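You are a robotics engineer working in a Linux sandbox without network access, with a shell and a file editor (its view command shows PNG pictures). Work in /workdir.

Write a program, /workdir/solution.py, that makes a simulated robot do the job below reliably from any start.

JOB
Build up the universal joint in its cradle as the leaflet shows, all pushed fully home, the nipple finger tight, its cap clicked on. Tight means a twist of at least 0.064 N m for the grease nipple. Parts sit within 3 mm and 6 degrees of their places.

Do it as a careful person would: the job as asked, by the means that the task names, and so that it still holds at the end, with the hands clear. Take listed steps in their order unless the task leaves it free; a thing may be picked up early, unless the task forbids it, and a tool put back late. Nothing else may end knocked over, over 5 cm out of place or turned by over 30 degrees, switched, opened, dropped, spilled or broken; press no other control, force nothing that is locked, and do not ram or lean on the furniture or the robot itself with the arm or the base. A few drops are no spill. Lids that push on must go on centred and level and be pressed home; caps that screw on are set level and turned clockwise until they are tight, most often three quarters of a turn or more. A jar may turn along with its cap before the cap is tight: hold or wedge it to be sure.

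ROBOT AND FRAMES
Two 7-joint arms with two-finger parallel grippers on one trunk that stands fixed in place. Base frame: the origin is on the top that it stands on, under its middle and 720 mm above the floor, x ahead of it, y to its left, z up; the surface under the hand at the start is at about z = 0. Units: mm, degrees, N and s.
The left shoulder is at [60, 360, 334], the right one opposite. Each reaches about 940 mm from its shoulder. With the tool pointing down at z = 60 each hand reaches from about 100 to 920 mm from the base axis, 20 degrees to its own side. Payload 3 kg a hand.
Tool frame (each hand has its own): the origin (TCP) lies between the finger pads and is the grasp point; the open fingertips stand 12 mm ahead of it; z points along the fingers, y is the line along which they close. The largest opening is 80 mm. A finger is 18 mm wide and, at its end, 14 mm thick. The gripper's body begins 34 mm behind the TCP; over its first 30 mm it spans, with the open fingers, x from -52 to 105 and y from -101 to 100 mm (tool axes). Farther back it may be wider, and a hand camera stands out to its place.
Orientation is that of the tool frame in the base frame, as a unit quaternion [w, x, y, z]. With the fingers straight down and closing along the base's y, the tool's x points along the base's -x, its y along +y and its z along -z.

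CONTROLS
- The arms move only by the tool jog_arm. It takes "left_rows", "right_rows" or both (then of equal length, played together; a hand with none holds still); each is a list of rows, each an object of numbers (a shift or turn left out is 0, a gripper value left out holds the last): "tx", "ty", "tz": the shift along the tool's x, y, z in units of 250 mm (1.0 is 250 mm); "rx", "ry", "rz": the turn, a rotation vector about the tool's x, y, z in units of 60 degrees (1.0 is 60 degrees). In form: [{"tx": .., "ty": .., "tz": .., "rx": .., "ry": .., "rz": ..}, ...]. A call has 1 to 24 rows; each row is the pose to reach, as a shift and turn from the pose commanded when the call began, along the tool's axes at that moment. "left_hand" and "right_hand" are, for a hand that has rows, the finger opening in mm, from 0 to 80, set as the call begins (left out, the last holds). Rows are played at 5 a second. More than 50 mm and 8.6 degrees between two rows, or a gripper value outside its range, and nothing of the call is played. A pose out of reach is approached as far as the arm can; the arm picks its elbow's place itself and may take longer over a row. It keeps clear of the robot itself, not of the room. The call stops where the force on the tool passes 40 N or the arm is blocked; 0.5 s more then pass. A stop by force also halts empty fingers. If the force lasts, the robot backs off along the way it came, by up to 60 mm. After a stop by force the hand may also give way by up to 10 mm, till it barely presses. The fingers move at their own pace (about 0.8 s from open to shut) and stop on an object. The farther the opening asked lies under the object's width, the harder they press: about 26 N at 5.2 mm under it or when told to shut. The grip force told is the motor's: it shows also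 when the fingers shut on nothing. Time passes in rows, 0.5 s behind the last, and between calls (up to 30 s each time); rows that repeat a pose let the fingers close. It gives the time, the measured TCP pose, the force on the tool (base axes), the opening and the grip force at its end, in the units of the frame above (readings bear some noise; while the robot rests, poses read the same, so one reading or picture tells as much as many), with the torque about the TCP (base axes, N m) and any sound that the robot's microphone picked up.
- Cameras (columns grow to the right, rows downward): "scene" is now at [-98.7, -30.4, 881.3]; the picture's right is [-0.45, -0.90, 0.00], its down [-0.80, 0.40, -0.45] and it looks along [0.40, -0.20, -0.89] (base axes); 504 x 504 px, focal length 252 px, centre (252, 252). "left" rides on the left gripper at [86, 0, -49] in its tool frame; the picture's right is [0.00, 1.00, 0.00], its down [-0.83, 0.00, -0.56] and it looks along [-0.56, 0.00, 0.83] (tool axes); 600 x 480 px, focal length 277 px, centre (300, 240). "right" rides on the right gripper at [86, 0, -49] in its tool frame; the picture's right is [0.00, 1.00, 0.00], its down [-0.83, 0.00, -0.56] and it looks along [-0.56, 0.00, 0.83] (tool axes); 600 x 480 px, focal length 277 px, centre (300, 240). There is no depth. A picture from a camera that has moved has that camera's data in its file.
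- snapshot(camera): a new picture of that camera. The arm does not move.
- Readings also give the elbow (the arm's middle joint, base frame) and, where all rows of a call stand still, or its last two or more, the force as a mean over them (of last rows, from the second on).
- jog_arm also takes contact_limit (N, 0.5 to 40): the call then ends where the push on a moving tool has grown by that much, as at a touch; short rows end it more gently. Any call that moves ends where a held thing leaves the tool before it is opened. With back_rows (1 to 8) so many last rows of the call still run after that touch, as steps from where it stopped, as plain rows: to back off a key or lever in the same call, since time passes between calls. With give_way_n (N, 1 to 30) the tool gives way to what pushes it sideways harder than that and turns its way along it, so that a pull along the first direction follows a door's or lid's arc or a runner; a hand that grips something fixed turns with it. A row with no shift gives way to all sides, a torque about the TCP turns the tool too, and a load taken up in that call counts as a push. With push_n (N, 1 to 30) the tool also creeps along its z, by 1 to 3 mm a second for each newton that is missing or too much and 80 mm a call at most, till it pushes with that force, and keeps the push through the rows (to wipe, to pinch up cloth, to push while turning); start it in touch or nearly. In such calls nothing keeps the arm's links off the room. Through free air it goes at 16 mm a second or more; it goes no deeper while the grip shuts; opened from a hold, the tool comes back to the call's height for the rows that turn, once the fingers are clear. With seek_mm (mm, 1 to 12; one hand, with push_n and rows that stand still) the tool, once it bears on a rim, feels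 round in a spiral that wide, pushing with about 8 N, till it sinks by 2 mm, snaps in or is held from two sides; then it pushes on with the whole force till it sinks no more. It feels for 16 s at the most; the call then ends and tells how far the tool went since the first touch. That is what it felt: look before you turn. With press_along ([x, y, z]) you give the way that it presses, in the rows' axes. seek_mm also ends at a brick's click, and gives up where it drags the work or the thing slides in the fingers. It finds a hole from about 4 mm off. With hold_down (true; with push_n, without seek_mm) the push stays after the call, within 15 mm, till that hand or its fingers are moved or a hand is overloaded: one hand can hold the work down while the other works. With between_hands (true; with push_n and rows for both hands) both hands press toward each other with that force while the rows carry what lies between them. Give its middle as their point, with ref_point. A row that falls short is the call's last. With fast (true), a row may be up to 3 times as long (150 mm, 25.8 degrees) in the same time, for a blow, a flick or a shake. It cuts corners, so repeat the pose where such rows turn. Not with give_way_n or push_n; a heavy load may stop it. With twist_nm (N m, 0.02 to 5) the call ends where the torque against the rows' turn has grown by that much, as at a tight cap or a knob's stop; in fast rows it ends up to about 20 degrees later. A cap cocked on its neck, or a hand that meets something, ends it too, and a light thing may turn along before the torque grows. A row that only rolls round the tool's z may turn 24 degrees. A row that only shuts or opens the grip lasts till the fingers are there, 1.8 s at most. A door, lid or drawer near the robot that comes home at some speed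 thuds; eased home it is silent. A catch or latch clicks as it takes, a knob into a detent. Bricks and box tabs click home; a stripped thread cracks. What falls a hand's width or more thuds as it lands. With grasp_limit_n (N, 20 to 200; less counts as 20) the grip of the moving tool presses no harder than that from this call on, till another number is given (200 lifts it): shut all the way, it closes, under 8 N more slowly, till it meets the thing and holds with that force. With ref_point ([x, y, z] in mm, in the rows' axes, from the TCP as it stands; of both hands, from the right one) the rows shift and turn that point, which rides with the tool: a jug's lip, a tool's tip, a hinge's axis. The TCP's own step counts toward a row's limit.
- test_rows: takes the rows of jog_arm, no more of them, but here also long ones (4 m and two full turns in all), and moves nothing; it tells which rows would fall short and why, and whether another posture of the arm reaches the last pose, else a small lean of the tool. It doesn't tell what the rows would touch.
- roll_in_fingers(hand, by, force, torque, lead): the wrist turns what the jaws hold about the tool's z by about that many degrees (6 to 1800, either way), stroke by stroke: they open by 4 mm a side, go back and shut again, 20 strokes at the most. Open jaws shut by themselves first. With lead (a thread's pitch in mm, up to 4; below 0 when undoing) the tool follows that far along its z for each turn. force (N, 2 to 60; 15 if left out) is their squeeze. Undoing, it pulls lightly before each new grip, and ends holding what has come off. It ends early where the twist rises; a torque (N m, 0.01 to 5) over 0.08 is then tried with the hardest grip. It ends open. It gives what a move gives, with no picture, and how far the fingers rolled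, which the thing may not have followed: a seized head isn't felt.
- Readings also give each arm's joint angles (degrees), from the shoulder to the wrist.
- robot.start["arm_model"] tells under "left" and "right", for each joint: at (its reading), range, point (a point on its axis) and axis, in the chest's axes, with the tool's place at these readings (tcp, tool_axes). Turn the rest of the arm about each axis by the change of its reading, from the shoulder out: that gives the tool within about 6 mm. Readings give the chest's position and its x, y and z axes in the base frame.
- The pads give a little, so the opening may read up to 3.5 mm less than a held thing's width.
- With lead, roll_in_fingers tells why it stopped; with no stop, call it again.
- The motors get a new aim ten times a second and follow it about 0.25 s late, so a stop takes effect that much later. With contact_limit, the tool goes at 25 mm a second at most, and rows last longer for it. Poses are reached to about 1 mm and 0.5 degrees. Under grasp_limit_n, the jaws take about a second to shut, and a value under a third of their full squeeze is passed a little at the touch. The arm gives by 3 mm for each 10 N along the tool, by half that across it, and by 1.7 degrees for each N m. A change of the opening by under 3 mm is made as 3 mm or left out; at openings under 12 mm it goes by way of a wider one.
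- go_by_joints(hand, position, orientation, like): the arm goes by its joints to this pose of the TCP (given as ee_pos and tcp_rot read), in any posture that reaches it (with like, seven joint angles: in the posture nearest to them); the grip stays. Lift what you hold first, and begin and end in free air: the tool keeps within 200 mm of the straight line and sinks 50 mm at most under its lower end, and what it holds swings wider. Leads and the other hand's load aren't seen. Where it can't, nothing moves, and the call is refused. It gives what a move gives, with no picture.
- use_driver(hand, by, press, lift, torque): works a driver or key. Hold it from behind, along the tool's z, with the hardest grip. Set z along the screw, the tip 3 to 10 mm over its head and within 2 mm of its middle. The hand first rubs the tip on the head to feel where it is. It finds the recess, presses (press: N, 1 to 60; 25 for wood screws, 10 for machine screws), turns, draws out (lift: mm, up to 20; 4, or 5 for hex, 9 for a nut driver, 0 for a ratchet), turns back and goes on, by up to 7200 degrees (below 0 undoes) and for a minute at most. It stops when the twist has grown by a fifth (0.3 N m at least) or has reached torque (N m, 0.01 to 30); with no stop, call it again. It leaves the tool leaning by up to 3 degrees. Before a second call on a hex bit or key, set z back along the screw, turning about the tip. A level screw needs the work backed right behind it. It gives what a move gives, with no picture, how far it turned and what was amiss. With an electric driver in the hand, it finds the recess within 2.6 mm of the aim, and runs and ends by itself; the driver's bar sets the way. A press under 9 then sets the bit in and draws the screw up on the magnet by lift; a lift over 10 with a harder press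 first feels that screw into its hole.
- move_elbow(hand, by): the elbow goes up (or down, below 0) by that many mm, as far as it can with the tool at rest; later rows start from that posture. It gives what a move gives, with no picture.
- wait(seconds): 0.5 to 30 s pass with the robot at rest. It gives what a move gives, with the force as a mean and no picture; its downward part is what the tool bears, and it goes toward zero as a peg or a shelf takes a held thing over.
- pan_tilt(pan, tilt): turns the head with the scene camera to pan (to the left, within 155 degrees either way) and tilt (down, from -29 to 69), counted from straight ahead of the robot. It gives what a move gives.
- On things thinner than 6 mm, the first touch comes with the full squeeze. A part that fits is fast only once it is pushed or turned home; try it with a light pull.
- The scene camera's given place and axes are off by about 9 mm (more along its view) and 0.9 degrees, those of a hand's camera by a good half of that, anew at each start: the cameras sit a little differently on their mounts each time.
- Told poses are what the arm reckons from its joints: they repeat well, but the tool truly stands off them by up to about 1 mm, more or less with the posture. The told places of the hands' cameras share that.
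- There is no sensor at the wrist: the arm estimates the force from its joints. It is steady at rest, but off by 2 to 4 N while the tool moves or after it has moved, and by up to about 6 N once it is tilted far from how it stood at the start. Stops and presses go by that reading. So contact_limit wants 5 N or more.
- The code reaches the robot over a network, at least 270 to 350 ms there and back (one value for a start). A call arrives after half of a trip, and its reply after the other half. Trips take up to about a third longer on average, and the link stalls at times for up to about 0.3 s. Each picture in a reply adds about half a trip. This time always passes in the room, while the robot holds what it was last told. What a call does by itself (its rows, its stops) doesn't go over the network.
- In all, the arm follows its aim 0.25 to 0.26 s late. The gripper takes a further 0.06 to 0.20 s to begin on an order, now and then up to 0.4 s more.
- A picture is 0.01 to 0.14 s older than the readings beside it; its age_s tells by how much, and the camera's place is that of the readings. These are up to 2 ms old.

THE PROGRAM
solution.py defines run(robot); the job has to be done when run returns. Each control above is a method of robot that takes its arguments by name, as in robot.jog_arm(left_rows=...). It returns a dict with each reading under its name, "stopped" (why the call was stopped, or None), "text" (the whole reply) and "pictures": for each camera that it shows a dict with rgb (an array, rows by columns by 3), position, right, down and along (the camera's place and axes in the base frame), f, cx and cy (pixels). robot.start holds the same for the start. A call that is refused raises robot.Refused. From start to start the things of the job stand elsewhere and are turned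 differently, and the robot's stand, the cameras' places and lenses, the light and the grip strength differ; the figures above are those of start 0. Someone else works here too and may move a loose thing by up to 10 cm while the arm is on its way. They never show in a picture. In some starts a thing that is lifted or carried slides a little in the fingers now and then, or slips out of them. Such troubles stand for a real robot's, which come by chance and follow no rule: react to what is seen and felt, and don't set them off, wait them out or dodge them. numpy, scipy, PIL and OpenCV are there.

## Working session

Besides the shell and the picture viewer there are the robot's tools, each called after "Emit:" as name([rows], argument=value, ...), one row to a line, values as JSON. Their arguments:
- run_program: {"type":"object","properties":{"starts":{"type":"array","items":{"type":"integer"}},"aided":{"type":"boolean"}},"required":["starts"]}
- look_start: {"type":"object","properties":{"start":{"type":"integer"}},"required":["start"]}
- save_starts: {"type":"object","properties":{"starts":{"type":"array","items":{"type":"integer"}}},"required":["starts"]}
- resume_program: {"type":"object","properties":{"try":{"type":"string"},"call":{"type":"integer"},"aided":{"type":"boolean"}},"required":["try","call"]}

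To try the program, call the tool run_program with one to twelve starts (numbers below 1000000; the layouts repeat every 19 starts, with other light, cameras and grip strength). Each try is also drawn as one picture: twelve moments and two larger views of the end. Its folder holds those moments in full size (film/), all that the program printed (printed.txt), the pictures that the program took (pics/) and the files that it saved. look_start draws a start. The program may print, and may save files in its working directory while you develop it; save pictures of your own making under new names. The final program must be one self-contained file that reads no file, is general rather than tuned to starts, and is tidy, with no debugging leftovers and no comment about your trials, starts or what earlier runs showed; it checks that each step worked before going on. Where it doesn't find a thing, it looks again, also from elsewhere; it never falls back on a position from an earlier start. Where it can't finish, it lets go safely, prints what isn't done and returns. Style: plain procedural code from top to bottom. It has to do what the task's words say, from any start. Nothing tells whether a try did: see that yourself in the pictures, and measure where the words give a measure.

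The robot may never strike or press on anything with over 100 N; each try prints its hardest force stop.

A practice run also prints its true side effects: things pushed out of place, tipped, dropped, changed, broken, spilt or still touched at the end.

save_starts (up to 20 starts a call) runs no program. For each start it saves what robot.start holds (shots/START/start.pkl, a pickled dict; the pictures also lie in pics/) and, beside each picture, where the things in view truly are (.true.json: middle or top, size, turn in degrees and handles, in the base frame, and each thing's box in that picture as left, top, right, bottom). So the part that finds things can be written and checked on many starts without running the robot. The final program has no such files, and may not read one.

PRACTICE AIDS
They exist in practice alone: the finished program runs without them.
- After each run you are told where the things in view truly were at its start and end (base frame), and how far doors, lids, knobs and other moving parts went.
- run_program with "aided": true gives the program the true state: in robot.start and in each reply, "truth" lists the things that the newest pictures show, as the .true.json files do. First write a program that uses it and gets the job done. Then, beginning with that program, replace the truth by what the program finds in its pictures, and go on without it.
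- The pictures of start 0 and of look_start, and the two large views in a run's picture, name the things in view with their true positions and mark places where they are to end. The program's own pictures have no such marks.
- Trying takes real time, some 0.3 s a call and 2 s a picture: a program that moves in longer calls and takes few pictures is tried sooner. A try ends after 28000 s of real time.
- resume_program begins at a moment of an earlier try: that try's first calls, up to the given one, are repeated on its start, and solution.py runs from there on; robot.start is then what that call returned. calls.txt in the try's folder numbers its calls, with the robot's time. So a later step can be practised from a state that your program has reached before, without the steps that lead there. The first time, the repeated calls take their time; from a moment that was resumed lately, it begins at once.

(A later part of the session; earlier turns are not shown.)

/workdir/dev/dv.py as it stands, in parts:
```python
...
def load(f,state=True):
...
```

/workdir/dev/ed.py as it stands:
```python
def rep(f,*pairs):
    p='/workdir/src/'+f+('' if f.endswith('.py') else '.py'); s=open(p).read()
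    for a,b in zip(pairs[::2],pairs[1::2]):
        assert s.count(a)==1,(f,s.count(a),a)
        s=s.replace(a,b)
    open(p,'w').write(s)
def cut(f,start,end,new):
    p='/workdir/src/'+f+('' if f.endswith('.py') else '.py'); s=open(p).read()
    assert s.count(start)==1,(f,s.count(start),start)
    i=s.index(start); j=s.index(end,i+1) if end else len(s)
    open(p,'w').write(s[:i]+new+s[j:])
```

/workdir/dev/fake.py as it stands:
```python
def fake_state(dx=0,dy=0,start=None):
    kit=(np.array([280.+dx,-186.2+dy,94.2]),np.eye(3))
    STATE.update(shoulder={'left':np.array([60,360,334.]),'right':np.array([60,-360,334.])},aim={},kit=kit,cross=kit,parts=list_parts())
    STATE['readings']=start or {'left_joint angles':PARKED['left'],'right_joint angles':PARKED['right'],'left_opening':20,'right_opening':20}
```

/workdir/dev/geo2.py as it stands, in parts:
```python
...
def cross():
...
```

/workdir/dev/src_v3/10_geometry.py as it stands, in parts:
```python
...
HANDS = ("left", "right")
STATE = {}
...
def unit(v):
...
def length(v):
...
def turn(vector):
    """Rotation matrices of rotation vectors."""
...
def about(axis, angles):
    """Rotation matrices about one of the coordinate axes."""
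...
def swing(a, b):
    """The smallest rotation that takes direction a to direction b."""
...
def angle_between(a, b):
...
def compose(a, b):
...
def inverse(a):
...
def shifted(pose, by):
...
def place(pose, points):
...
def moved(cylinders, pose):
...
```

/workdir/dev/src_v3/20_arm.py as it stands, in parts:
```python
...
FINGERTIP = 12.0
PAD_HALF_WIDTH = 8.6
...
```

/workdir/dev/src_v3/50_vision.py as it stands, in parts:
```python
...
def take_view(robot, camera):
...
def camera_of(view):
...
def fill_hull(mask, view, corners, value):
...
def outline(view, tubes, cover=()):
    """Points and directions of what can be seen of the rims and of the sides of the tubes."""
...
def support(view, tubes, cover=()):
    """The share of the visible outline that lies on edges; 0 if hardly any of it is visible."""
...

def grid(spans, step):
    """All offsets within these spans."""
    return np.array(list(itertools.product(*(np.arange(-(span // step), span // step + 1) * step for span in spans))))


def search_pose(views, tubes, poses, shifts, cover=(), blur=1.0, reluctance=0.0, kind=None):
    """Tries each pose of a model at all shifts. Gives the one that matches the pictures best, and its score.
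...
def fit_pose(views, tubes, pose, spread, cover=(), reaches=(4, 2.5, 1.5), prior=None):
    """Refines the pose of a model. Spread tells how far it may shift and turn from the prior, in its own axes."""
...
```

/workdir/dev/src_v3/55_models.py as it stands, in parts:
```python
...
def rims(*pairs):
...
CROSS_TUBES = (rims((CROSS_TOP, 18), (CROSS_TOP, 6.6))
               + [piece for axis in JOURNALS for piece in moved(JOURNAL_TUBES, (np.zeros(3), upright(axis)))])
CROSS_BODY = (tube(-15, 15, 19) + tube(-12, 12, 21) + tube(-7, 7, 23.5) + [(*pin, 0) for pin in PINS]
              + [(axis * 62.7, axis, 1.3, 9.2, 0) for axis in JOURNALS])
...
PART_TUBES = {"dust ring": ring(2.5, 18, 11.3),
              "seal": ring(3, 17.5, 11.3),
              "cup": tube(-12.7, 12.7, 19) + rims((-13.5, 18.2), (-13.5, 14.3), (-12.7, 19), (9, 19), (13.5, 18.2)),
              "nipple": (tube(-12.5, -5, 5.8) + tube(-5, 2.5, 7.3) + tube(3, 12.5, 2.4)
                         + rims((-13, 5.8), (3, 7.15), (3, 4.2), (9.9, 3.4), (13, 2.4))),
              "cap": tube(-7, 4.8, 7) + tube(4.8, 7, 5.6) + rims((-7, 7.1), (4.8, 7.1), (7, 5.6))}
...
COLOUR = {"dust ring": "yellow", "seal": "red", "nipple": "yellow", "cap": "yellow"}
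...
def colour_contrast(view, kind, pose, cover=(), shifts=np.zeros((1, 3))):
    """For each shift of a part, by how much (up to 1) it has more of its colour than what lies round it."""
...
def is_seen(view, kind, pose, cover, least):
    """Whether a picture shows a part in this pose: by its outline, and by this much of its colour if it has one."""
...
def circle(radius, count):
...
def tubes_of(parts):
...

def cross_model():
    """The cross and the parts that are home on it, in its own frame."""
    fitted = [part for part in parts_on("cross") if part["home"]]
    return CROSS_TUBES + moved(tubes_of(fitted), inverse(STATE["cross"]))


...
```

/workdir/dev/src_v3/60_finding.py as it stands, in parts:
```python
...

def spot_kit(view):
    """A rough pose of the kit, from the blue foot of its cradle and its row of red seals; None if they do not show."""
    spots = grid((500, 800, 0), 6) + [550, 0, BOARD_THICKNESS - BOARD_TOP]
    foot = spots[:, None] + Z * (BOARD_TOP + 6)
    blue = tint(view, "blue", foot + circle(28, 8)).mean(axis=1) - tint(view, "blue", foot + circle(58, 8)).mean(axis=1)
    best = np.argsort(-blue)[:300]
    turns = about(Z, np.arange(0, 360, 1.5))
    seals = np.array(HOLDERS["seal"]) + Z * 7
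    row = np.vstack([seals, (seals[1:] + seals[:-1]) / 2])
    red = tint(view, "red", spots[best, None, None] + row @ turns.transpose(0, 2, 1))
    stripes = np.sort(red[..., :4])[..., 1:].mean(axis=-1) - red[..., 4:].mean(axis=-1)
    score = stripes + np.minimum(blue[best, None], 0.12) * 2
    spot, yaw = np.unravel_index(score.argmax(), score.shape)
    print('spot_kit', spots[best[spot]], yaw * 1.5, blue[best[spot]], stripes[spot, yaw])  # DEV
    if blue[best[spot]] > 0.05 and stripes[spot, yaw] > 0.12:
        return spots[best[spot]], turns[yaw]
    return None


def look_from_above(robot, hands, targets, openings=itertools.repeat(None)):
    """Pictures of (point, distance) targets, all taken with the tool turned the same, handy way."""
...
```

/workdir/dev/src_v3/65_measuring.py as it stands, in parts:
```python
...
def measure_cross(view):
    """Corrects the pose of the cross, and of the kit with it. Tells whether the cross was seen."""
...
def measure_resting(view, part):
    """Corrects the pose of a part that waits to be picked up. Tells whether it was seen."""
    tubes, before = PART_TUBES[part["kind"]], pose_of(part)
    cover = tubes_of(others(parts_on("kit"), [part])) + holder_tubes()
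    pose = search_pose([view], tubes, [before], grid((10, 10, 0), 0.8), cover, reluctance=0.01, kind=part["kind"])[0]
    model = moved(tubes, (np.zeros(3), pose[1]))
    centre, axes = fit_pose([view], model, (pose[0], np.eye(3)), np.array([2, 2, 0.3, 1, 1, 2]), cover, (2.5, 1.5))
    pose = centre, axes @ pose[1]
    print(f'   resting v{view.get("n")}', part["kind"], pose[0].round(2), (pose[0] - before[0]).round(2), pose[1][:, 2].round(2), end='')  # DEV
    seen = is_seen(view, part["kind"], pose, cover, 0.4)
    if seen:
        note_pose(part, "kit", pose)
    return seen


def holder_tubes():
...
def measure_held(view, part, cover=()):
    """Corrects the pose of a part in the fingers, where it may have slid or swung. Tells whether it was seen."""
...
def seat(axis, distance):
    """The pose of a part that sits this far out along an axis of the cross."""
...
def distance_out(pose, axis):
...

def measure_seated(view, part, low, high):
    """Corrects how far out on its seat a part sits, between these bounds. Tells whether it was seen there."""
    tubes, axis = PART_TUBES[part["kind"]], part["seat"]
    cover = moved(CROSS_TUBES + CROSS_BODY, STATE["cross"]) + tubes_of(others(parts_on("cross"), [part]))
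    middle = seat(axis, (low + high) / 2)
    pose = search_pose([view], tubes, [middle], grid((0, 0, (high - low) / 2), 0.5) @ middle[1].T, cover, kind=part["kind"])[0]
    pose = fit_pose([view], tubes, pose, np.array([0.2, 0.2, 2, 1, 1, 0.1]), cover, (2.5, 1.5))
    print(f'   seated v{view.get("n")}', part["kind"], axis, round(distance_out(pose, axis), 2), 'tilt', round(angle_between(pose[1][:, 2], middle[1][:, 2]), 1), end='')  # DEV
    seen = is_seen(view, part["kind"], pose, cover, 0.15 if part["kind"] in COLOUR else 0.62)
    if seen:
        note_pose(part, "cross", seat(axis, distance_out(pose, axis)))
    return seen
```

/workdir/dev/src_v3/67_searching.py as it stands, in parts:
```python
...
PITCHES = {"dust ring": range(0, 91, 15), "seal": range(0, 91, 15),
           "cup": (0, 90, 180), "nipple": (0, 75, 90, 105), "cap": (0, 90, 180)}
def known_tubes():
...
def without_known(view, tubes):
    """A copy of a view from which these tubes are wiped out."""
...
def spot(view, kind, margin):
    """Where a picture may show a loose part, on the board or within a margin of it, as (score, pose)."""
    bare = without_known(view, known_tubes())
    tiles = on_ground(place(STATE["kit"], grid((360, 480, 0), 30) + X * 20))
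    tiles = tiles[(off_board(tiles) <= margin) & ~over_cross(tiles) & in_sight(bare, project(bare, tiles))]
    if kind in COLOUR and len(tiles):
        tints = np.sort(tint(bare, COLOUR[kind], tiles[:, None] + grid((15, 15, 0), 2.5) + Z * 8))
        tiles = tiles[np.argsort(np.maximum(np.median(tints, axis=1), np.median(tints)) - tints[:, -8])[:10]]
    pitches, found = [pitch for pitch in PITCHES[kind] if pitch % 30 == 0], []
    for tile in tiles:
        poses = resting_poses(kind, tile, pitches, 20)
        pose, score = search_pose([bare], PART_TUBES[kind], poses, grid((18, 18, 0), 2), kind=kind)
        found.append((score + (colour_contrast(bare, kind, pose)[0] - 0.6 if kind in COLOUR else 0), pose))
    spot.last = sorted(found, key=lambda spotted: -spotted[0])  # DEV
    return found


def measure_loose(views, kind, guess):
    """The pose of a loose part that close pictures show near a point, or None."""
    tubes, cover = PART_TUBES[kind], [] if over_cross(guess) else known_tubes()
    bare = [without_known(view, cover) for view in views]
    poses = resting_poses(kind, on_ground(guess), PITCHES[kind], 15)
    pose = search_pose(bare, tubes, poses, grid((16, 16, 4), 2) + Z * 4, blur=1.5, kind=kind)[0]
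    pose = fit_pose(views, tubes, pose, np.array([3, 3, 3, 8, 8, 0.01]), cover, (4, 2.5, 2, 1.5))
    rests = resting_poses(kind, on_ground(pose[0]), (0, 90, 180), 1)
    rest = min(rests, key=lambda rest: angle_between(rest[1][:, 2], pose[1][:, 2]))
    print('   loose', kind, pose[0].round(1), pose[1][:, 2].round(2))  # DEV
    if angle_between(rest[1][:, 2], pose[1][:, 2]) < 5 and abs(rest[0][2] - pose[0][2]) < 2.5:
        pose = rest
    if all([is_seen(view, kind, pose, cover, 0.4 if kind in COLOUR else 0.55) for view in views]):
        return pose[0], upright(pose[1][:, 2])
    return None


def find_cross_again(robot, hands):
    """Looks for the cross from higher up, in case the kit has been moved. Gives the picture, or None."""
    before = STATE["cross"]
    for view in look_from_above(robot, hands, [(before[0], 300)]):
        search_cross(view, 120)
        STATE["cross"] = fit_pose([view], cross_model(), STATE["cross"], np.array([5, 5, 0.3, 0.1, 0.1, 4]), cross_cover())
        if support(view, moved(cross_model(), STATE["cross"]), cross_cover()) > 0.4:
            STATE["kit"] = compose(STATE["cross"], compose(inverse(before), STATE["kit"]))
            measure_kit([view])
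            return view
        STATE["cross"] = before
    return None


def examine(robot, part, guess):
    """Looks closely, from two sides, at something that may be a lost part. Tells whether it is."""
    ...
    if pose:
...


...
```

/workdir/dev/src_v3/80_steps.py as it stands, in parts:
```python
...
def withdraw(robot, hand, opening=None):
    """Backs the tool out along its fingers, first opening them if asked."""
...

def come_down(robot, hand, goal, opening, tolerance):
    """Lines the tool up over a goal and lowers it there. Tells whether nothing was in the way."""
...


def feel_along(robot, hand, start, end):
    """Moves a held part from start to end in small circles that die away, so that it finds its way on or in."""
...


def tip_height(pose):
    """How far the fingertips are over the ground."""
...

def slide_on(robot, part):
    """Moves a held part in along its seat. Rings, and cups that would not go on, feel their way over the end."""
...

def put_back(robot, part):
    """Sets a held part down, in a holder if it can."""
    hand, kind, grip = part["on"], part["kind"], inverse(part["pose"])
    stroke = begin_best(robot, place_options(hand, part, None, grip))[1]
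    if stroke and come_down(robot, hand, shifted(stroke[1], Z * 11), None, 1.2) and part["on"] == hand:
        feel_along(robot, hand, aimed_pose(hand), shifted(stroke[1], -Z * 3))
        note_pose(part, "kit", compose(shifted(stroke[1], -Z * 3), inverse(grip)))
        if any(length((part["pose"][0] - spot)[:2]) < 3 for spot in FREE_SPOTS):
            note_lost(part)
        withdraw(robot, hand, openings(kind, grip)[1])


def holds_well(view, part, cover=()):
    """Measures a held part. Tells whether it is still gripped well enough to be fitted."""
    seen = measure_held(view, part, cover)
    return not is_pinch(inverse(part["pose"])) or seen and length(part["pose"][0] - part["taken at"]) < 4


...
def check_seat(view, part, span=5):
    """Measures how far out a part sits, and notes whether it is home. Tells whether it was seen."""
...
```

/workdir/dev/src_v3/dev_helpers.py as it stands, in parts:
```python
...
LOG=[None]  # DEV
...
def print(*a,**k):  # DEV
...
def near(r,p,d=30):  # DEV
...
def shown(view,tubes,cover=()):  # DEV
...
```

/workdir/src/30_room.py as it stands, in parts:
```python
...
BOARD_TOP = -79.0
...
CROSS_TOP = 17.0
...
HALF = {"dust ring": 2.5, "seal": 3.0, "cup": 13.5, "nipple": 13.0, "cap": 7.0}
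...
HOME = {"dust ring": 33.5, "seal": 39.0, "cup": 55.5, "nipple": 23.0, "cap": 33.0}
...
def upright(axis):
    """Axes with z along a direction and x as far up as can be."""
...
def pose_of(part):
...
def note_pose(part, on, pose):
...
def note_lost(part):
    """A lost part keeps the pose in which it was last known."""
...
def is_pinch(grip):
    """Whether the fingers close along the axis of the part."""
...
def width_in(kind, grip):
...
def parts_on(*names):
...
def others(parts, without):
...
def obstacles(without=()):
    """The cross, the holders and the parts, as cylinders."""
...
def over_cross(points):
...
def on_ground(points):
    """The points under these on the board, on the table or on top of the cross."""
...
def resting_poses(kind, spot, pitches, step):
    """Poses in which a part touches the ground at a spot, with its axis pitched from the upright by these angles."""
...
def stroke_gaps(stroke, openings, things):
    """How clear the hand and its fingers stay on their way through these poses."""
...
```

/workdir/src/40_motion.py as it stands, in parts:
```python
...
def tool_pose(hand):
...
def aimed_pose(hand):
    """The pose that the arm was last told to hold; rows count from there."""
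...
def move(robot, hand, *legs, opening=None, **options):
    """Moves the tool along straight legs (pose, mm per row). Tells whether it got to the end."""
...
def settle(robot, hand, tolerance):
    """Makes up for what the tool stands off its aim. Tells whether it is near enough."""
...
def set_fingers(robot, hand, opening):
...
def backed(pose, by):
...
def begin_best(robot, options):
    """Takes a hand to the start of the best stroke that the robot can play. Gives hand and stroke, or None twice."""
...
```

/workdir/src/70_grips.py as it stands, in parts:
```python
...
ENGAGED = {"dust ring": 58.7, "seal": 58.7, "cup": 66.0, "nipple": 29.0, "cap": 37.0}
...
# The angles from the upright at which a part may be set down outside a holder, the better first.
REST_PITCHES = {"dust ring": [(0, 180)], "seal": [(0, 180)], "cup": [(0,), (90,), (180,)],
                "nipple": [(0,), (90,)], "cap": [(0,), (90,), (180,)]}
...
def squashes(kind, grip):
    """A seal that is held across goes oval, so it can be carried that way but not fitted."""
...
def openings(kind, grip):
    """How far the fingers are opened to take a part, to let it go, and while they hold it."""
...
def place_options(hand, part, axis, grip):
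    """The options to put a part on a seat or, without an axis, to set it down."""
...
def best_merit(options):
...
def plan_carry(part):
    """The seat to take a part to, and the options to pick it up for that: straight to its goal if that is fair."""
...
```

```bash
cd /workdir; python3 - <<'EOF'
exec(open('/workdir/dev/ed.py').read())
# ---- steps
cut('80_steps','def come_down','def feel_along','''def come_down(robot, hand, goal, opening, tolerance, short=0):
    """Lines the tool up over a goal and lowers it there. Tells whether it got there, or stopped only this far short."""
    above = backed(goal, min(30, length(goal[0] - aimed_pose(hand)[0])))
    free = move(robot, hand, (above, 5), (backed(goal, 6), 5), (goal, 2), opening=opening, contact_limit=8)
    there = settle(robot, hand, tolerance) if free else length(tool_pose(hand)[0] - goal[0]) < short
    if not there:
        withdraw(robot, hand)
    return there


''')
cut('80_steps','def tip_height','def slide_on','''def tip_height(pose, opening):
    """How far the fingertips are over the ground."""
    corners = place(pose, list(itertools.product((-PAD_HALF_WIDTH, PAD_HALF_WIDTH),
                                                 (-opening / 2 - 14, opening / 2 + 14), [FINGERTIP])))
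    return (corners - on_ground(corners))[:, 2].min()


def pick_up(robot, part):
    """Takes a part from where it rests or hangs, in a grip that suits its next seat."""
    kind = part["kind"]
    axis, options = plan_carry(part)
    print('   plan', axis, len(options), round(best_merit(options), 2))  # DEV
    hand, stroke = begin_best(robot, options)
    if hand is None:
        note_lost(part)
        return
    grip = compose(inverse(pose_of(part)), stroke[1])
    opening, _, width = openings(kind, grip)
    if stroke_gaps(stroke, [opening], obstacles([part]))[0] <= 0:
        opening = width_in(kind, grip) + 6
    stroke = [compose(inverse(pose_of(part)), pose) for pose in stroke]
    view = take_view(robot, hand)
    if not (check_seat(view, part) if part["on"] == "cross" else measure_resting(view, part)):
        note_lost(part)
        return
    _, grasp, free, away = (compose(pose_of(part), pose) for pose in stroke)
    low = tip_height(grasp, opening) < 1.8 and not over_cross(grasp[0])
    if not come_down(robot, hand, shifted(grasp, Z * 3 * low), opening, 0.9 if is_pinch(grip) else 1.4, 2):
        note_lost(part)
        return
    if low:
        move(robot, hand, (shifted(grasp, -Z * 4), 0.6), contact_limit=6)
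        note_pose(part, "kit", shifted(pose_of(part), -Z * tip_height(tool_pose(hand), opening)))
    if abs(set_fingers(robot, hand, width * squashes(kind, grip)) - width + 0.7) > 2.7:
        withdraw(robot, hand, opening)
        note_lost(part)
        return
    note_pose(part, hand, pose_of(part))
    part.update(pose=(part["pose"][0] * [1, 0, 1], part["pose"][1]), seat=axis, home=False)
    part["taken at"] = part["pose"][0]
    move(robot, hand, (free, 7), (away, 20))


def tool_for(part, pose):
    """The tool pose, turned as little as can be, that gives a held part the middle and the axis of a pose."""
    tool = aimed_pose(part["on"])[1]
    tool = swing(tool @ part["pose"][1][:, 2], pose[1][:, 2]) @ tool
    return pose[0] - tool @ part["pose"][0], tool


def seating_pose(part, distance):
    return tool_for(part, seat(part["seat"], distance))


''')
cut('80_steps','def put_back','def holds_well','''def put_back(robot, part):
    """Sets a held part down, in a holder if it can. It may tip or roll then, so it counts as lost."""
    hand, kind, grip = part["on"], part["kind"], inverse(part["pose"])
    stroke = begin_best(robot, place_options(hand, part, None, grip))[1]
    if stroke is None:
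        return
    rest = compose(shifted(stroke[1], -Z * 3), part["pose"])
    if not is_pinch(grip) and not squashes(kind, grip):
        measure_held(take_view(robot, hand), part)
    end = tool_for(part, rest)
    if come_down(robot, hand, shifted(end, Z * 14), None, 1.2) and part["on"] == hand:
        feel_along(robot, hand, aimed_pose(hand), end)
        note_lost(part)
        withdraw(robot, hand, openings(kind, grip)[1])


''')
# ---- measuring
rep('65_measuring','''    cover = tubes_of(others(parts_on("kit"), [part])) + holder_tubes()
    pose = search_pose([view], tubes, [before]''','''    cover = holder_tubes() + ([] if over_cross(before[0]) else known_tubes([part]))
    view = cleaned(view, part["kind"])
    pose = search_pose([view], tubes, [before]''')
cut('65_measuring','def measure_seated',None,'''def shows_bare_nipple(view, cap_pose):
    """Whether the nipple, which is much like the cap in colour and size, matches a picture better than the cap."""
    tubes, cover = PART_TUBES["nipple"], moved(CROSS_TUBES + CROSS_BODY, STATE["cross"])
    pose = fit_pose([view], tubes, seat(Z, HOME["nipple"]), np.array([0.3, 0.3, 1, 1, 1, 0.1]), cover, (2.5, 1.5))
    return support(view, moved(tubes, pose), cover) > support(view, moved(PART_TUBES["cap"], cap_pose), cover)


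def measure_seated(view, part, low, high, doubt=0.0):
    """Corrects how far out on its seat a part sits, between these bounds. Tells whether it was seen there."""
    kind, tubes, axis = part["kind"], PART_TUBES[part["kind"]], part["seat"]
    cover = moved(CROSS_TUBES + CROSS_BODY, STATE["cross"]) + tubes_of(others(parts_on("cross"), [part]))
    middle = seat(axis, (low + high) / 2)
    pose = search_pose([view], tubes, [middle], grid((0, 0, (high - low) / 2), 0.5) @ middle[1].T, cover, kind=kind)[0]
    pose = fit_pose([view], tubes, pose, np.array([0.2, 0.2, 2, 1, 1, 0.1]), cover, (2.5, 1.5))
    print(f'   seated v{view.get("n")}', part["kind"], axis, round(distance_out(pose, axis), 2), 'tilt', round(angle_between(pose[1][:, 2], middle[1][:, 2]), 1), end='')  # DEV
    seen = (is_seen(view, kind, pose, cover, doubt + (0.15 if kind in COLOUR else 0.62))
            and not (kind == "cap" and shows_bare_nipple(view, pose)))
    if seen:
        note_pose(part, "cross", seat(axis, distance_out(pose, axis)))
    return seen
''')
# ---- models
rep('55_models','''def cross_model():''','''def known_tubes(without=()):
    return moved(CROSS_TUBES + CROSS_BODY, STATE["cross"]) + tubes_of(others(parts_on("kit", "cross"), without))


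def cleaned(view, kind, tubes=()):
    """A copy of a view from which these tubes are wiped out. For a dust ring, glare is given the colour of brass."""
    known = np.zeros(view["image"].shape[:2], np.uint8)
    for centre, axis, half, radius, _ in tubes:
        rim = centre + circle(radius + 1, 12) @ upright(axis).T
        fill_hull(known, view, np.vstack([rim + axis * (half + 1), rim - axis * (half + 1)]), 1)
    image = np.float32(cv2.inpaint(view["image"].astype(np.uint8), known, 3, cv2.INPAINT_TELEA))
    if kind == "dust ring":
        image[..., 2] *= np.interp(image[..., :2].min(axis=-1), (210, 235), (1, 0.5))
    if 'n' in view: return {**{key: view[key] for key in ("camera", "tool", "focal", "middle", "opening", "n")}, "image": image}  # DEV
    return {**{key: view[key] for key in ("camera", "tool", "focal", "middle", "opening")}, "image": image}


def cross_model():''')
cut('67_searching','PITCHES = ','def spot','''PITCHES = {"dust ring": range(0, 91, 15), "seal": range(0, 91, 15), "cup": (0, 20, 70, 90, 110, 160, 180),
           "nipple": (0, 45, 75, 90, 105, 135), "cap": (0, 90, 180)}
MOUTH = {"cup": 14.3, "cap": 3.5}


''')
rep('67_searching','bare = without_known(view, known_tubes())','bare = cleaned(view, kind, known_tubes())')
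cut('67_searching','def measure_loose','def find_cross_again','''def mouth_shows(view, kind, pose):
    """Over zero if the end of a cup or cap that faces the camera is open or closed as its pose has it, else under."""
    facing = unit(camera_of(view)[0] - pose[0]) @ pose[1][:, 2]
    mouth = moved(rims((np.sign(facing) * HALF[kind], MOUTH[kind])), pose)
    return facing * (0.33 - support(view, mouth)) if len(outline(view, mouth, known_tubes())[0]) > 8 else 0


def measure_loose(views, kind, guess):
    """How surely (up to 1) close pictures show a loose part near a point, and its pose."""
    tubes, cover = PART_TUBES[kind], [] if over_cross(guess) else known_tubes()
    poses = resting_poses(kind, on_ground(guess), PITCHES[kind], 15)
    bare, views = ([cleaned(view, kind, wiped) for view in views] for wiped in (cover, ()))
    pose = search_pose(bare, tubes, poses, grid((16, 16, 4), 2) + Z * 4, blur=1.5, kind=kind)[0]
    pose = fit_pose(views, tubes, pose, np.array([3, 3, 3, 8, 8, 0.01]), cover, (4, 2.5, 2, 1.5))
    if kind in MOUTH: print('   mouth', np.round([mouth_shows(view, kind, pose) for view in views], 2))  # DEV
    if kind in MOUTH and sum(mouth_shows(view, kind, pose) for view in views) < 0:
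        pose = fit_pose(views, tubes, (pose[0], pose[1] @ about(X, 180)), np.array([3, 3, 3, 8, 8, 0.01]), cover, (2, 1.5))
    rests = resting_poses(kind, on_ground(pose[0]), (0, 90, 180), 1)
    rest = min(rests, key=lambda rest: angle_between(rest[1][:, 2], pose[1][:, 2]))
    if angle_between(rest[1][:, 2], pose[1][:, 2]) < 5 and abs(rest[0][2] - pose[0][2]) < 2.5:
        pose = rest
    shares = [support(view, moved(tubes, pose), cover) for view in views]
    colours = [colour_contrast(view, kind, pose, cover)[0] if kind in COLOUR else 1 for view in views]
    print('   loose', kind, pose[0].round(1), pose[1][:, 2].round(2), np.round(shares, 2), np.round(colours, 2))  # DEV
    for view in views: shown(view, moved(tubes, pose), cover)  # DEV
    return np.median(np.minimum(shares, colours)), (pose[0], upright(pose[1][:, 2]))


''')
cut('67_searching','def examine',None,'''def examine(robot, kind, guess):
    """Looks closely, from three sides, at something that may be a lost part. Tells how surely it is, and its pose."""
    outward = unit((guess - STATE["cross"][0]) * [1, 1, 0] + X)
    targets = [(guess + outward * out + np.cross(Z, outward) * side, 190) for out, side in ((0, -70), (80, 0), (0, 70))]
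    # A cup or cap does not stay on top of the cross, where the hub and the nipple look much like them.
    views = [] if over_cross(guess) and kind in MOUTH else look_from_above(robot, HANDS, targets, [80] * 3)
    print('   examined', guess.round(), [view['n'] for view in views], None, near(robot.snapshot(camera=views[0]['camera']), guess, 40) if views and 'truth' in robot.start else '')  # DEV
    return measure_loose(views, kind, guess) if views else (0, None)


def guesses_for(robot, part):
    """The points at which a lost part may lie: where it was last known, then on the board, then round it."""
    kind, guesses = part["kind"], [on_ground(pose_of(part)[0]) + Z * 10]
    yield guesses[0]
    board = [part["pose"][0][:2], (20, 0), (20, 170), (20, -170)]
    surroundings = itertools.product((-130, 170), (-200, 0, 200))
    for lookouts, margin in ((board, 20), (surroundings, 300)):
        spotted = [(0.5, seat(Z, CROSS_TOP))]
        for x, y in lookouts:
            for view in look_from_above(robot, HANDS, [(place(STATE["kit"], (x, y, BOARD_TOP)), 290)], [80]):
                spotted += spot(view, kind, margin)
                print(f'   spotted v{view["n"]}', [(round(float(score), 2), pose[0].round().tolist()) for score, pose in spotted[:0] + spot.last[:4]])  # DEV
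        most = len(guesses) + 6
        for score, (guess, _) in sorted(spotted, key=lambda found: -found[0]):
            if score > 0.1 and len(guesses) < most and all(length(guess - earlier) > 14 for earlier in guesses):
                guesses.append(guess)
                yield guess


def search_part(robot, part):
    """Looks for a lost part, first on its seat if it was near that. Tells whether it was found."""
    find_cross_again(robot, HANDS)
    kind, best = part["kind"], (0, None)
    if part["seat"] is not None and length(pose_of(part)[0] - seat(part["seat"], ENGAGED[kind])[0]) < 40:
        for view in look_from_above(robot, HANDS, [(STATE["cross"][0], 190)], [80]):
            if measure_cross(view) and measure_seated(view, part, HOME[kind] - 1.5, ENGAGED[kind] + 5, 0.1):
                return True
    for guess in guesses_for(robot, part):
        best = max(best, examine(robot, kind, guess), key=lambda found: found[0])
        if best[0] > 0.62:
            break
    if best[0] > 0.5:
        note_pose(part, "kit", best[1])
    return best[0] > 0.5
''')
rep('67_searching','grid((360, 480, 0), 30) + X * 20','grid((420, 480, 0), 30) + X * 20')
EOF
cat > dev/t.py <<'EOF'
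exec(open('/workdir/dev/dv.py').read()); 
import io
rows=[]
for run,kind,guess,ns,res,truth in pickle.load(open('/workdir/dev/ex.pkl','rb'))[int(sys.argv[1])::2]:
    views=[load(f'{run}/v{n:03d}.pkl') for n in ns]
    for v in views: v.pop('n')
    LOG[0]=io.StringIO(); t=time.time()
    q,pose=measure_loose(views,kind,np.array(guess))
    tr=[t for t in truth if kind.split()[-1] in t[0]]
    builtins.print(run[-11:],ns,res,'%.2f'%q,' '.join(LOG[0].getvalue().split()),[(t[0][:9],t[1],t[3]) for t in (tr or truth)[:1]],round(time.time()-t),flush=True)
EOF
(python3 dev/t.py 0 > /tmp/a.txt & python3 dev/t.py 1 > /tmp/b.txt; wait); cat /tmp/a.txt /tmp/b.txt | sed 's/\.0,/,/g; s/\[ /[/g' | sort -k5,5 -r | cut -c1-200
```

```text
033_start30 [48, 49] True 0.88 mouth [-0.65 -0.62] loose cup [366.8 -475.2 29.4] [0. 0. -1.] [0.92 0.83] [1 1] [] 9
026_start19 [12, 13] True 0.85 loose dust ring [390.9 -112.4 18.1] [0. 0. 1.] [0.83 0.87] [0.92 0.97] [('dust ring', [390, -113, 18.0], 0)] 15
032_start19 [6, 7] True 0.83 loose seal [280.5 -185.2 114.6] [0. 0. 1.] [0.83 0.84] [0.96 0.97] [('rubber se', [279, -186, 114.0], 0)] 13
033_start22 [40, 41] True 0.80 mouth [0.64 0.62] loose cup [400.8 -346.3 28.8] [0. 0. -1.] [0.86 0.74] [1 1] [] 9
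026_start19 [93, 94] True 0.80 loose seal [427.5 -57.1 17.2] [0.09 0.03 1. ] [0.78 0.82] [0.96 0.97] [('rubber se', [426, -58, 18.0], 0)] 15
026_start19 [65, 66] True 0.79 loose seal [420.3 -81.2 17.1] [0.03 0.12 0.99] [0.73 0.85] [0.89 0.97] [('rubber se', [420, -81, 18.0], 0)] 14
033_start30 [68, 69] True 0.78 loose nipple [306.4 -280.5 29. ] [0. 0. 1.] [0.76 0.89] [0.72 0.84] [] 9
033_start30 [18, 19] False 0.78 loose dust ring [454. -251.3 3.3] [0. 0. 1.] [0.87 0.74] [0.83 0.92] [('dust ring', [454, -251, 3.0], 180)] 17
033_start22 [60, 61] True 0.78 loose nipple [396.7 -92.4 23.1] [-0.1 0.99 0. ] [0.84 0.73] [0.84 0.82] [('grease ni', [396, -92, 23.0], 90)] 10
033_start22 [12, 13] True 0.78 loose dust ring [397. -141.2 33.1] [-1. 0.02 0. ] [0.8 0.76] [0.91 0.88] [('dust ring', [397, -142, 33.0], 90)] 15
033_start20 [12, 13] True 0.78 loose dust ring [373.7 -166. 33.5] [-0.85 0.53 0. ] [0.75 0.81] [0.79 0.85] [('dust ring', [373, -166, 33.0], 90)] 13
026_start19 [23, 24] True 0.78 loose seal [393.5 -113.3 18.6] [0. 0. 1.] [0.81 0.75] [0.94 0.97] [('rubber se', [393, -113, 18.0], 0)] 14
026_start19 [51, 52] True 0.77 loose seal [419.7 -82.1 17.1] [0.03 0.12 0.99] [0.78 0.76] [0.91 0.97] [('rubber se', [419, -82, 18.0], 0)] 14
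033_start20 [84, 85] True 0.76 mouth [0.22 0.26] loose cap [462.7 -355.5 22.5] [0. 0. 1.] [0.82 0.7 ] [0.9 0.85] [] 2
033_start22 [49, 50] True 0.75 loose nipple [435.6 -335.4 33.5] [0.03 0.01 1. ] [0.85 0.88] [0.63 0.96] [] 10
033_start19 [25, 26] True 0.75 loose seal [279.8 -116.4 33.2] [-0.19 0.98 0. ] [0.81 0.69] [0.96 0.94] [('rubber se', [279, -117, 33.0], 90)] 13
033_start19 [39, 40] True 0.74 loose nipple [323.2 -257.5 28.7] [0. 0. 1.] [0.74 0.75] [0.74 0.88] [('grease ni', [323, -257, 28.0], 0)] 8
033_start22 [64, 65] True 0.71 loose nipple [441.2 -255.2 23.3] [1. -0.02 0. ] [0.89 0.72] [0.7 0.88] [] 9
033_start19 [12, 13] True 0.71 loose dust ring [210.4 -78. 18.2] [0. 0. 1.] [0.66 0.77] [0.93 0.95] [('dust ring', [210, -78, 18.0], 180)] 13
029_start19 [3, 4] True 0.71 loose seal [390.2 -127.6 18.6] [0. 0. 1.] [0.71 0.7 ] [0.96 0.98] [('rubber se', [389, -129, 18.0], 0)] 13
026_start19 [79, 80] True 0.71 loose seal [420.4 -81. 18.6] [0. 0. 1.] [0.72 0.7 ] [0.98 0.97] [('rubber se', [419, -81, 18.0], 0)] 14
033_start30 [37, 38] True 0.69 loose seal [279.5 -306.7 33.4] [-0. -1. 0.] [0.69 0.68] [0.88 0.92] [] 13
033_start20 [88, 89] True 0.69 mouth [0.32 0.28] loose cap [462.8 -355.1 22.6] [0. 0. 1.] [0.64 0.73] [0.87 0.81] [] 2
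033_start20 [73, 74] True 0.68 loose nipple [468.2 -97.7 23. ] [0.24 0.97 0. ] [0.72 0.63] [0.72 0.82] [('grease ni', [468, -98, 23.0], 90)] 9
029_start19 [7, 8] True 0.68 loose seal [390.8 -126.5 18.6] [0. 0. 1.] [0.63 0.73] [0.92 0.96] [('rubber se', [390, -126, 18.0], 0)] 12
033_start30 [20, 21] False 0.66 loose dust ring [454.9 -251.7 9.9] [0.02 -0.09 1. ] [0.76 0.55] [0.8 0.88] [] 14
033_start22 [23, 24] True 0.66 loose seal [295. -6. 32.7] [-1. 0.07 0. ] [0.66 0.66] [0.95 0.89] [('rubber se', [295, -6, 33.0], 90)] 16
033_start20 [23, 24] True 0.66 loose seal [385. -230.6 23.5] [0.11 -0.12 0.99] [0.75 0.61] [0.72 0.89] [('rubber se', [384, -231, 21.0], 12)] 14
026_start19 [37, 38] True 0.63 loose seal [408.6 -92.1 18.6] [0. 0. 1.] [0.66 0.6 ] [0.84 0.96] [('rubber se', [409, -91, 18.0], 0)] 15
026_start19 [107, 108] True 0.61 loose seal [402. -69.8 18.6] [0. 0. 1.] [0.62 0.59] [0.85 0.93] [('rubber se', [402, -69, 18.0], 0)] 14
031_start19 [12, 13] False 0.59 loose seal [281.6 -171.3 114.6] [0. 0. 1.] [0.66 0.53] [0.92 0.98] [('joint boa', [300, -186, 50.0], 0)] 13
033_start19 [30, 31] True 0.58 mouth [0.26 0.29] loose cup [210.2 -337.8 38.8] [0.39 -0.1 0.92] [0.51 0.66] [1 1] [] 8
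033_start22 [34, 35] False 0.57 mouth [-0.27 -0.25] loose cup [395. -345.8 30.4] [-0.44 0.04 -0.9 ] [0.54 0.61] [1 1] [] 9
033_start30 [42, 43] False 0.56 mouth [0.04 0.05] loose cup [311.2 -481. 38.4] [0. 1. 0.06] [0.38 0.74] [1 1] [] 8
033_start20 [40, 41] False 0.55 mouth [0.05 0.02] loose cup [372.6 9.1 31. ] [0. -1. -0.] [0.7 0.4] [1 1] [] 8
031_start19 [4, 5] False 0.55 loose seal [282.6 -171.3 114.6] [0. 0. 1.] [0.58 0.52] [0.95 0.98] [('joint boa', [300, -186, 50.0], 0)] 11
033_start20 [44, 45] False 0.52 mouth [0.02 0.04] loose cup [404.2 40.1 19.5] [0.02 -1. 0. ] [0.55 0.48] [1 1] [] 8
033_start30 [30, 31] True 0.51 loose dust ring [376.3 130.3 29.6] [0.24 0.94 0.25] [0.57 0.61] [0.49 0.53] [('new filte', [370, 116, 50.0], 0)] 14
033_start20 [62, 63] False 0.49 mouth [-0.01 0.04] loose cup [225.2 -88.4 37.1] [-0.95 -0. -0.31] [0.27 0.71] [1 1] [('dust ring', [255, -87, 33.0], 90)] 8
033_start20 [56, 57] False 0.44 mouth [-0.01 0.04] loose cup [466.9 105.1 24.8] [-0.95 0. -0.3 ] [0.24 0.64] [1 1] [] 8
033_start20 [52, 53] False 0.44 mouth [0.03 0.05] loose cup [221.3 106.9 31.3] [-0.93 -0. -0.37] [0.29 0.6 ] [1 1] [] 8
033_start20 [36, 37] False 0.44 mouth [0.05 -0.02] loose cup [201.8 -466.7 27.8] [-1. 0.02 -0.02] [0.58 0.3 ] [1 1] [] 8
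033_start20 [58, 59] False 0.43 mouth [-0.01 0.11] loose cup [470.7 78.4 22.6] [-0.93 -0.01 0.37] [0.46 0.39] [1 1] [] 8
033_start20 [42, 43] False 0.42 mouth [-0.05 -0.05] loose cup [402.9 -426.4 39.2] [-0.96 -0.01 0.29] [0.24 0.6 ] [1 1] [] 8
033_start20 [38, 39] False 0.42 mouth [0.05 -0.01] loose cup [423. -4.8 34.5] [-1. -0.03 0. ] [0.35 0.49] [1 1] [('rubber se', [429, -7, 33.0], 90)] 8
033_start20 [17, 18] False 0.42 loose seal [384.6 -223.2 35.6] [-0.19 0.84 0.52] [0.46 0.39] [0.52 0.66] [('rubber se', [384, -231, 21.0], 12)] 14
033_start20 [54, 55] False 0.39 mouth [-0.12 0.06] loose cup [224.6 -81.5 44.7] [0.93 0.01 0.36] [0.23 0.56] [1 1] [('dust ring', [255, -87, 33.0], 90)] 8
033_start20 [30, 31] False 0.34 mouth [0.02 0.01] loose cup [332.3 -301.3 48.1] [0.01 -0.94 -0.35] [0.37 0.31] [1 1] [] 8
033_start20 [60, 61] False 0.29 mouth [-0.07 0.04] loose cup [13.9 -294.4 22.5] [-0.22 0.91 0.34] [0.25 0.32] [1 1] [] 8
031_start19 [30, 31] False 0.19 loose seal [242.5 -417.9 34.1] [-0.84 -0.01 0.55] [0.25 0.74] [-0.01 0.39] [] 12
031_start19 [28, 29] False 0.17 loose seal [241.4 -340.8 32.6] [-0.84 0. 0.54] [0.21 0.77] [-0.01 0.34] [] 12
031_start19 [32, 33] False 0.02 loose seal [376.9 154.5 13.3] [0.48 -0.01 0.88] [0.59 0.38] [0.06 -0.02] [] 12
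031_start19 [16, 17] False 0.02 loose seal [306.8 76.1 19.5] [-0. -0.97 0.25] [0.76 0.85] [0. 0.04] [] 12
031_start19 [34, 35] False 0.01 loose seal [375.8 41.8 34.3] [-0.96 0.01 0.28] [0.96 0.48] [-0.07 0.09] [('rubber se', [321, 43, 33.0], 90)] 12
031_start19 [24, 25] False 0.01 loose seal [350. 164.3 25.2] [0.87 0.04 0.49] [0.19 0.55] [-0.01 0.03] [('new filte', [370, 166, 50.0], 0)] 12
031_start19 [26, 27] False 0.00 loose seal [330.1 -163.6 34.2] [-0.96 0.02 0.28] [0.44 0.87] [0. 0.] [] 11
031_start19 [10, 11] False 0.00 loose seal [257.7 -98.5 40.7] [0.97 0.07 0.23] [0.31 0.65] [0. 0.] [] 13
026_start19 [87, 88] False 0.00 loose seal [278.6 -137.2 39.9] [0.02 -0.97 0.23] [0.68 0.73] [0. 0.] [] 13
026_start19 [59, 60] False 0.00 loose seal [277.8 -138.6 34.9] [0.03 -0.97 0.23] [0.64 0.67] [0. 0.] [] 14
026_start19 [45, 46] False 0.00 loose seal [281. -139.1 31.3] [-0. -0.96 0.28] [0.71 0.82] [0. 0.] [] 14
026_start19 [31, 32] False 0.00 loose seal [282.6 -137.2 35.5] [-0.01 -0.96 0.29] [0.56 0.63] [0. 0.] [] 14
026_start19 [101, 102] False 0.00 loose seal [277.1 -138.1 34.4] [0.01 -0.97 0.25] [0.64 0.69] [0. 0.] [] 14
033_start30 [12, 13] False -0.10 loose dust ring [278.3 -275.3 33.8] [-0.03 -1. 0. ] [0.45 0.27] [-0.11 -0.08] [] 15
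033_start30 [22, 23] False -0.01 loose dust ring [279.9 -235.7 110.4] [0.09 -0.05 0.99] [0.63 0.64] [-0.02 -0. ] [('lorry joi', [280, -236, 94.0], 0)] 15
033_start22 [54, 55] False -0.00 loose nipple [333.5 -180.7 128.2] [-0.68 0.17 -0.71] [0.71 0.43] [0. -0.] [('dust ring', [363, -186, 94.0], 90)] 9
033_start20 [67, 68] False -0.00 loose nipple [335. -234. 125.1] [0.04 -0.66 -0.75] [0.57 0.64] [-0.01 -0. ] [('lorry joi', [330, -236, 94.0], 0)] 9
031_start19 [14, 15] False -0.00 loose seal [387.8 -34.4 34.1] [-0.95 0. 0.3 ] [0.69 0.38] [-0.04 0.03] [] 13
026_start19 [73, 74] False -0.00 loose seal [268.8 -145. 31.9] [0.2 -0.94 0.27] [0.51 0.54] [-0. 0.] [] 13
```

```bash
cd /workdir; python3 - <<'EOF'
exec(open('/workdir/dev/ed.py').read())
rep('67_searching','''    pose = search_pose(bare, tubes, poses, grid((16, 16, 4), 2) + Z * 4, blur=1.5, kind=kind)[0]
''','''    pose = search_pose(bare, tubes, poses, grid((18, 18, 4), (3, 3, 4)) + Z * 4, blur=2.0, kind=kind)[0]
    tilted = [(pose[0], pose[1] @ turn(tilt)) for tilt in grid((10, 10, 0), 5)]
    pose = search_pose(bare, tubes, tilted, grid((3, 3, 4), 1), kind=kind)[0]
''',
'''        best = max(best, examine(robot, kind, guess), key=lambda found: found[0])
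''','''        found = examine(robot, kind, guess)
        if found[0] > 0.4 and length((found[1][0] - guess)[:2]) > 10:
            found = examine(robot, kind, found[1][0])
        best = max(best, found, key=lambda sighting: sighting[0])
''')
rep('50_vision','''def grid(spans, step):
    """All offsets within these spans."""
    return np.array(list(itertools.product(*(np.arange(-(span // step), span // step + 1) * step for span in spans))))''',
'''def grid(spans, steps):
    """All offsets within these spans."""
    counts = np.floor_divide(spans, steps)
    return np.array(list(itertools.product(*(np.arange(-count, count + 1) for count in counts)))) * steps''')
EOF
(python3 dev/t.py 0 > /tmp/a2.txt & python3 dev/t.py 1 > /tmp/b2.txt; wait); cat /tmp/a2.txt /tmp/b2.txt | sed 's/\.0,/,/g; s/\[ /[/g' | sort -k5,5 -r | cut -c1-200 | head -48 | sed 's/loose//; s/mouth \[[^]]*\]//'
```

```text
033_start30 [48, 49] True 0.89   cup [366.9 -474.9 29.4] [0. 0. -1.] [0.93 0.84] [1 1] [] 3
033_start30 [20, 21] False 0.85  dust ring [454.6 -251.3 3.3] [0. 0. 1.] [0.91 0.86] [0.84 0.92] [] 5
033_start22 [40, 41] True 0.85   cup [400.4 -346.2 28.8] [0. 0. -1.] [0.92 0.79] [1 1] [] 3
026_start19 [12, 13] True 0.85  dust ring [391. -112.4 18.1] [0. 0. 1.] [0.83 0.87] [0.92 0.96] [('dust ring', [390, -113, 18.0], 0)] 7
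032_start19 [6, 7] True 0.83  seal [280.5 -185.2 114.6] [0. 0. 1.] [0.83 0.83] [0.96 0.97] [('rubber se', [279, -186, 114.0], 0)] 5
026_start19 [23, 24] True 0.80  seal [393.6 -112.9 17.9] [0.01 0.11 0.99] [0.79 0.81] [0.95 0.97] [('rubber se', [393, -113, 18.0], 0)] 6
033_start22 [34, 35] False 0.79   cup [400.1 -346.8 28.8] [0. 0. -1.] [0.81 0.76] [1 1] [] 3
033_start30 [68, 69] True 0.78  nipple [306.4 -280.5 29. ] [0. 0. 1.] [0.76 0.89] [0.72 0.84] [] 4
033_start30 [18, 19] False 0.78  dust ring [453.9 -251.3 3.3] [0. 0. 1.] [0.87 0.74] [0.82 0.92] [('dust ring', [454, -251, 3.0], 180)] 5
033_start22 [60, 61] True 0.78  nipple [396.8 -92.4 23.1] [-0.1 0.99 0. ] [0.82 0.74] [0.84 0.82] [('grease ni', [396, -92, 23.0], 90)] 4
033_start20 [12, 13] True 0.78  dust ring [373.7 -166. 33.5] [-0.85 0.53 0. ] [0.74 0.81] [0.79 0.85] [('dust ring', [373, -166, 33.0], 90)] 6
033_start19 [39, 40] True 0.78  nipple [323.5 -257.5 28.7] [0. 0. 1.] [0.77 0.8 ] [0.76 0.89] [('grease ni', [323, -257, 28.0], 0)] 4
029_start19 [7, 8] True 0.78  seal [391.1 -126. 17.5] [0.02 0.11 0.99] [0.84 0.72] [0.93 0.96] [('rubber se', [390, -126, 18.0], 0)] 5
026_start19 [93, 94] True 0.77  seal [427.5 -57.1 17.3] [0.11 0.05 0.99] [0.77 0.77] [0.95 0.97] [('rubber se', [426, -58, 18.0], 0)] 6
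026_start19 [65, 66] True 0.77  seal [420.3 -81.2 17. ] [0.04 0.14 0.99] [0.73 0.81] [0.87 0.97] [('rubber se', [420, -81, 18.0], 0)] 5
026_start19 [51, 52] True 0.77  seal [419.7 -82.1 17.2] [0.04 0.12 0.99] [0.78 0.76] [0.93 0.97] [('rubber se', [419, -82, 18.0], 0)] 5
033_start22 [49, 50] True 0.76  nipple [435.6 -335.4 33.4] [0.02 0.01 1. ] [0.85 0.89] [0.63 0.96] [] 4
033_start22 [12, 13] True 0.76  dust ring [397.1 -141.2 33.1] [1. -0.02 0. ] [0.79 0.74] [0.91 0.88] [('dust ring', [397, -142, 33.0], 90)] 5
029_start19 [3, 4] True 0.75  seal [390.2 -127.6 17.7] [0.01 0.09 1. ] [0.77 0.72] [0.99 0.97] [('rubber se', [389, -129, 18.0], 0)] 6
033_start20 [84, 85] True 0.74   cap [462.7 -355.5 22.5] [0. 0. 1.] [0.78 0.7 ] [0.9 0.85] [] 1
033_start19 [25, 26] True 0.74  seal [279.8 -116.3 33.2] [-0.17 0.98 0. ] [0.8 0.68] [0.97 0.91] [('rubber se', [279, -117, 33.0], 90)] 5
033_start19 [12, 13] True 0.73  dust ring [210.4 -78. 18.2] [0. 0. 1.] [0.68 0.79] [0.93 0.95] [('dust ring', [210, -78, 18.0], 180)] 6
033_start30 [37, 38] True 0.72  seal [279.3 -307.1 33.4] [-0.02 1. 0. ] [0.76 0.68] [0.92 0.92] [] 5
026_start19 [79, 80] True 0.72  seal [420.4 -81. 18.6] [0. 0. 1.] [0.72 0.71] [0.98 0.97] [('rubber se', [419, -81, 18.0], 0)] 5
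026_start19 [37, 38] True 0.71  seal [408.6 -91.9 16.4] [-0.01 0.09 1. ] [0.7 0.71] [0.87 0.98] [('rubber se', [409, -91, 18.0], 0)] 6
033_start22 [64, 65] True 0.70  nipple [441.2 -255.2 23.3] [1. -0.02 0. ] [0.87 0.71] [0.7 0.88] [] 4
033_start22 [23, 24] True 0.70  seal [294.9 -5.9 32.7] [-1. 0.09 0. ] [0.69 0.72] [0.94 0.89] [('rubber se', [295, -6, 33.0], 90)] 5
033_start20 [88, 89] True 0.70   cap [462.8 -355. 22.6] [0. 0. 1.] [0.66 0.75] [0.87 0.81] [] 1
033_start19 [30, 31] True 0.70   cup [208.5 -338. 37.9] [0.49 -0.07 0.87] [0.8 0.6] [1 1] [] 4
033_start20 [17, 18] False 0.69  seal [384.1 -231.1 21.6] [0.22 0.01 0.98] [0.63 0.75] [0.79 0.89] [('rubber se', [384, -231, 21.0], 12)] 5
033_start20 [73, 74] True 0.68  nipple [468.2 -97.7 23. ] [0.24 0.97 0. ] [0.7 0.65] [0.72 0.82] [('grease ni', [468, -98, 23.0], 90)] 4
033_start20 [44, 45] False 0.61   cup [405. 40.1 16.1] [0. -1. -0.01] [0.7 0.53] [1 1] [] 3
033_start20 [23, 24] True 0.60  seal [385. -232. 19.7] [0.14 0.19 0.97] [0.56 0.64] [0.83 0.84] [('rubber se', [384, -231, 21.0], 12)] 6
031_start19 [12, 13] False 0.60  seal [281.8 -171.5 114.6] [0. 0. 1.] [0.7 0.49] [0.94 0.97] [('joint boa', [300, -186, 50.0], 0)] 5
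026_start19 [107, 108] True 0.60  seal [402. -69.6 18.6] [0. 0. 1.] [0.6 0.61] [0.85 0.95] [('rubber se', [402, -69, 18.0], 0)] 6
031_start19 [4, 5] False 0.55  seal [282.6 -171.3 114.6] [0. 0. 1.] [0.57 0.53] [0.95 0.98] [('joint boa', [300, -186, 50.0], 0)] 5
033_start30 [30, 31] True 0.54  dust ring [377.2 131.3 31.3] [0.42 0.89 0.17] [0.54 0.58] [0.55 0.54] [('new filte', [370, 116, 50.0], 0)] 5
033_start20 [40, 41] False 0.54   cup [368.4 -5.3 30.3] [-0.98 -0. 0.2 ] [0.63 0.46] [1 1] [] 4
033_start20 [60, 61] False 0.51   cup [19. -291.4 17.8] [0.22 -0.92 -0.33] [0.4 0.63] [1 1] [] 3
033_start30 [42, 43] False 0.48   cup [306.4 -473.5 28.5] [0.15 0.2 -0.97] [0.51 0.44] [1 1] [] 3
033_start20 [62, 63] False 0.47   cup [221.9 -88.4 50. ] [0.98 -0. 0.18] [0.24 0.7 ] [1 1] [('dust ring', [255, -87, 33.0], 90)] 4
033_start20 [58, 59] False 0.47   cup [468. 75.5 23.3] [-0.97 0. -0.26] [0.34 0.61] [1 1] [] 3
033_start20 [56, 57] False 0.47   cup [467.9 101.8 21.7] [-0.95 0. -0.3 ] [0.31 0.64] [1 1] [] 3
033_start20 [54, 55] False 0.47   cup [222.3 -83.6 51.3] [0.99 0. 0.17] [0.25 0.7 ] [1 1] [('dust ring', [255, -87, 33.0], 90)] 3
033_start20 [42, 43] False 0.46   cup [404.2 -426.6 43.2] [-0.95 -0.01 0.3 ] [0.23 0.69] [1 1] [] 3
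033_start20 [36, 37] False 0.46   cup [228.8 -474.5 20.4] [1. 0. 0.02] [0.68 0.25] [1 1] [] 4
033_start20 [38, 39] False 0.45   cup [422.7 -4.2 38.7] [-0.99 0.1 0.01] [0.44 0.45] [1 1] [('rubber se', [429, -7, 33.0], 90)] 3
033_start20 [52, 53] False 0.38   cup [219.6 107.3 35.5] [0.93 0. 0.37] [0.24 0.51] [1 1] [] 3
```

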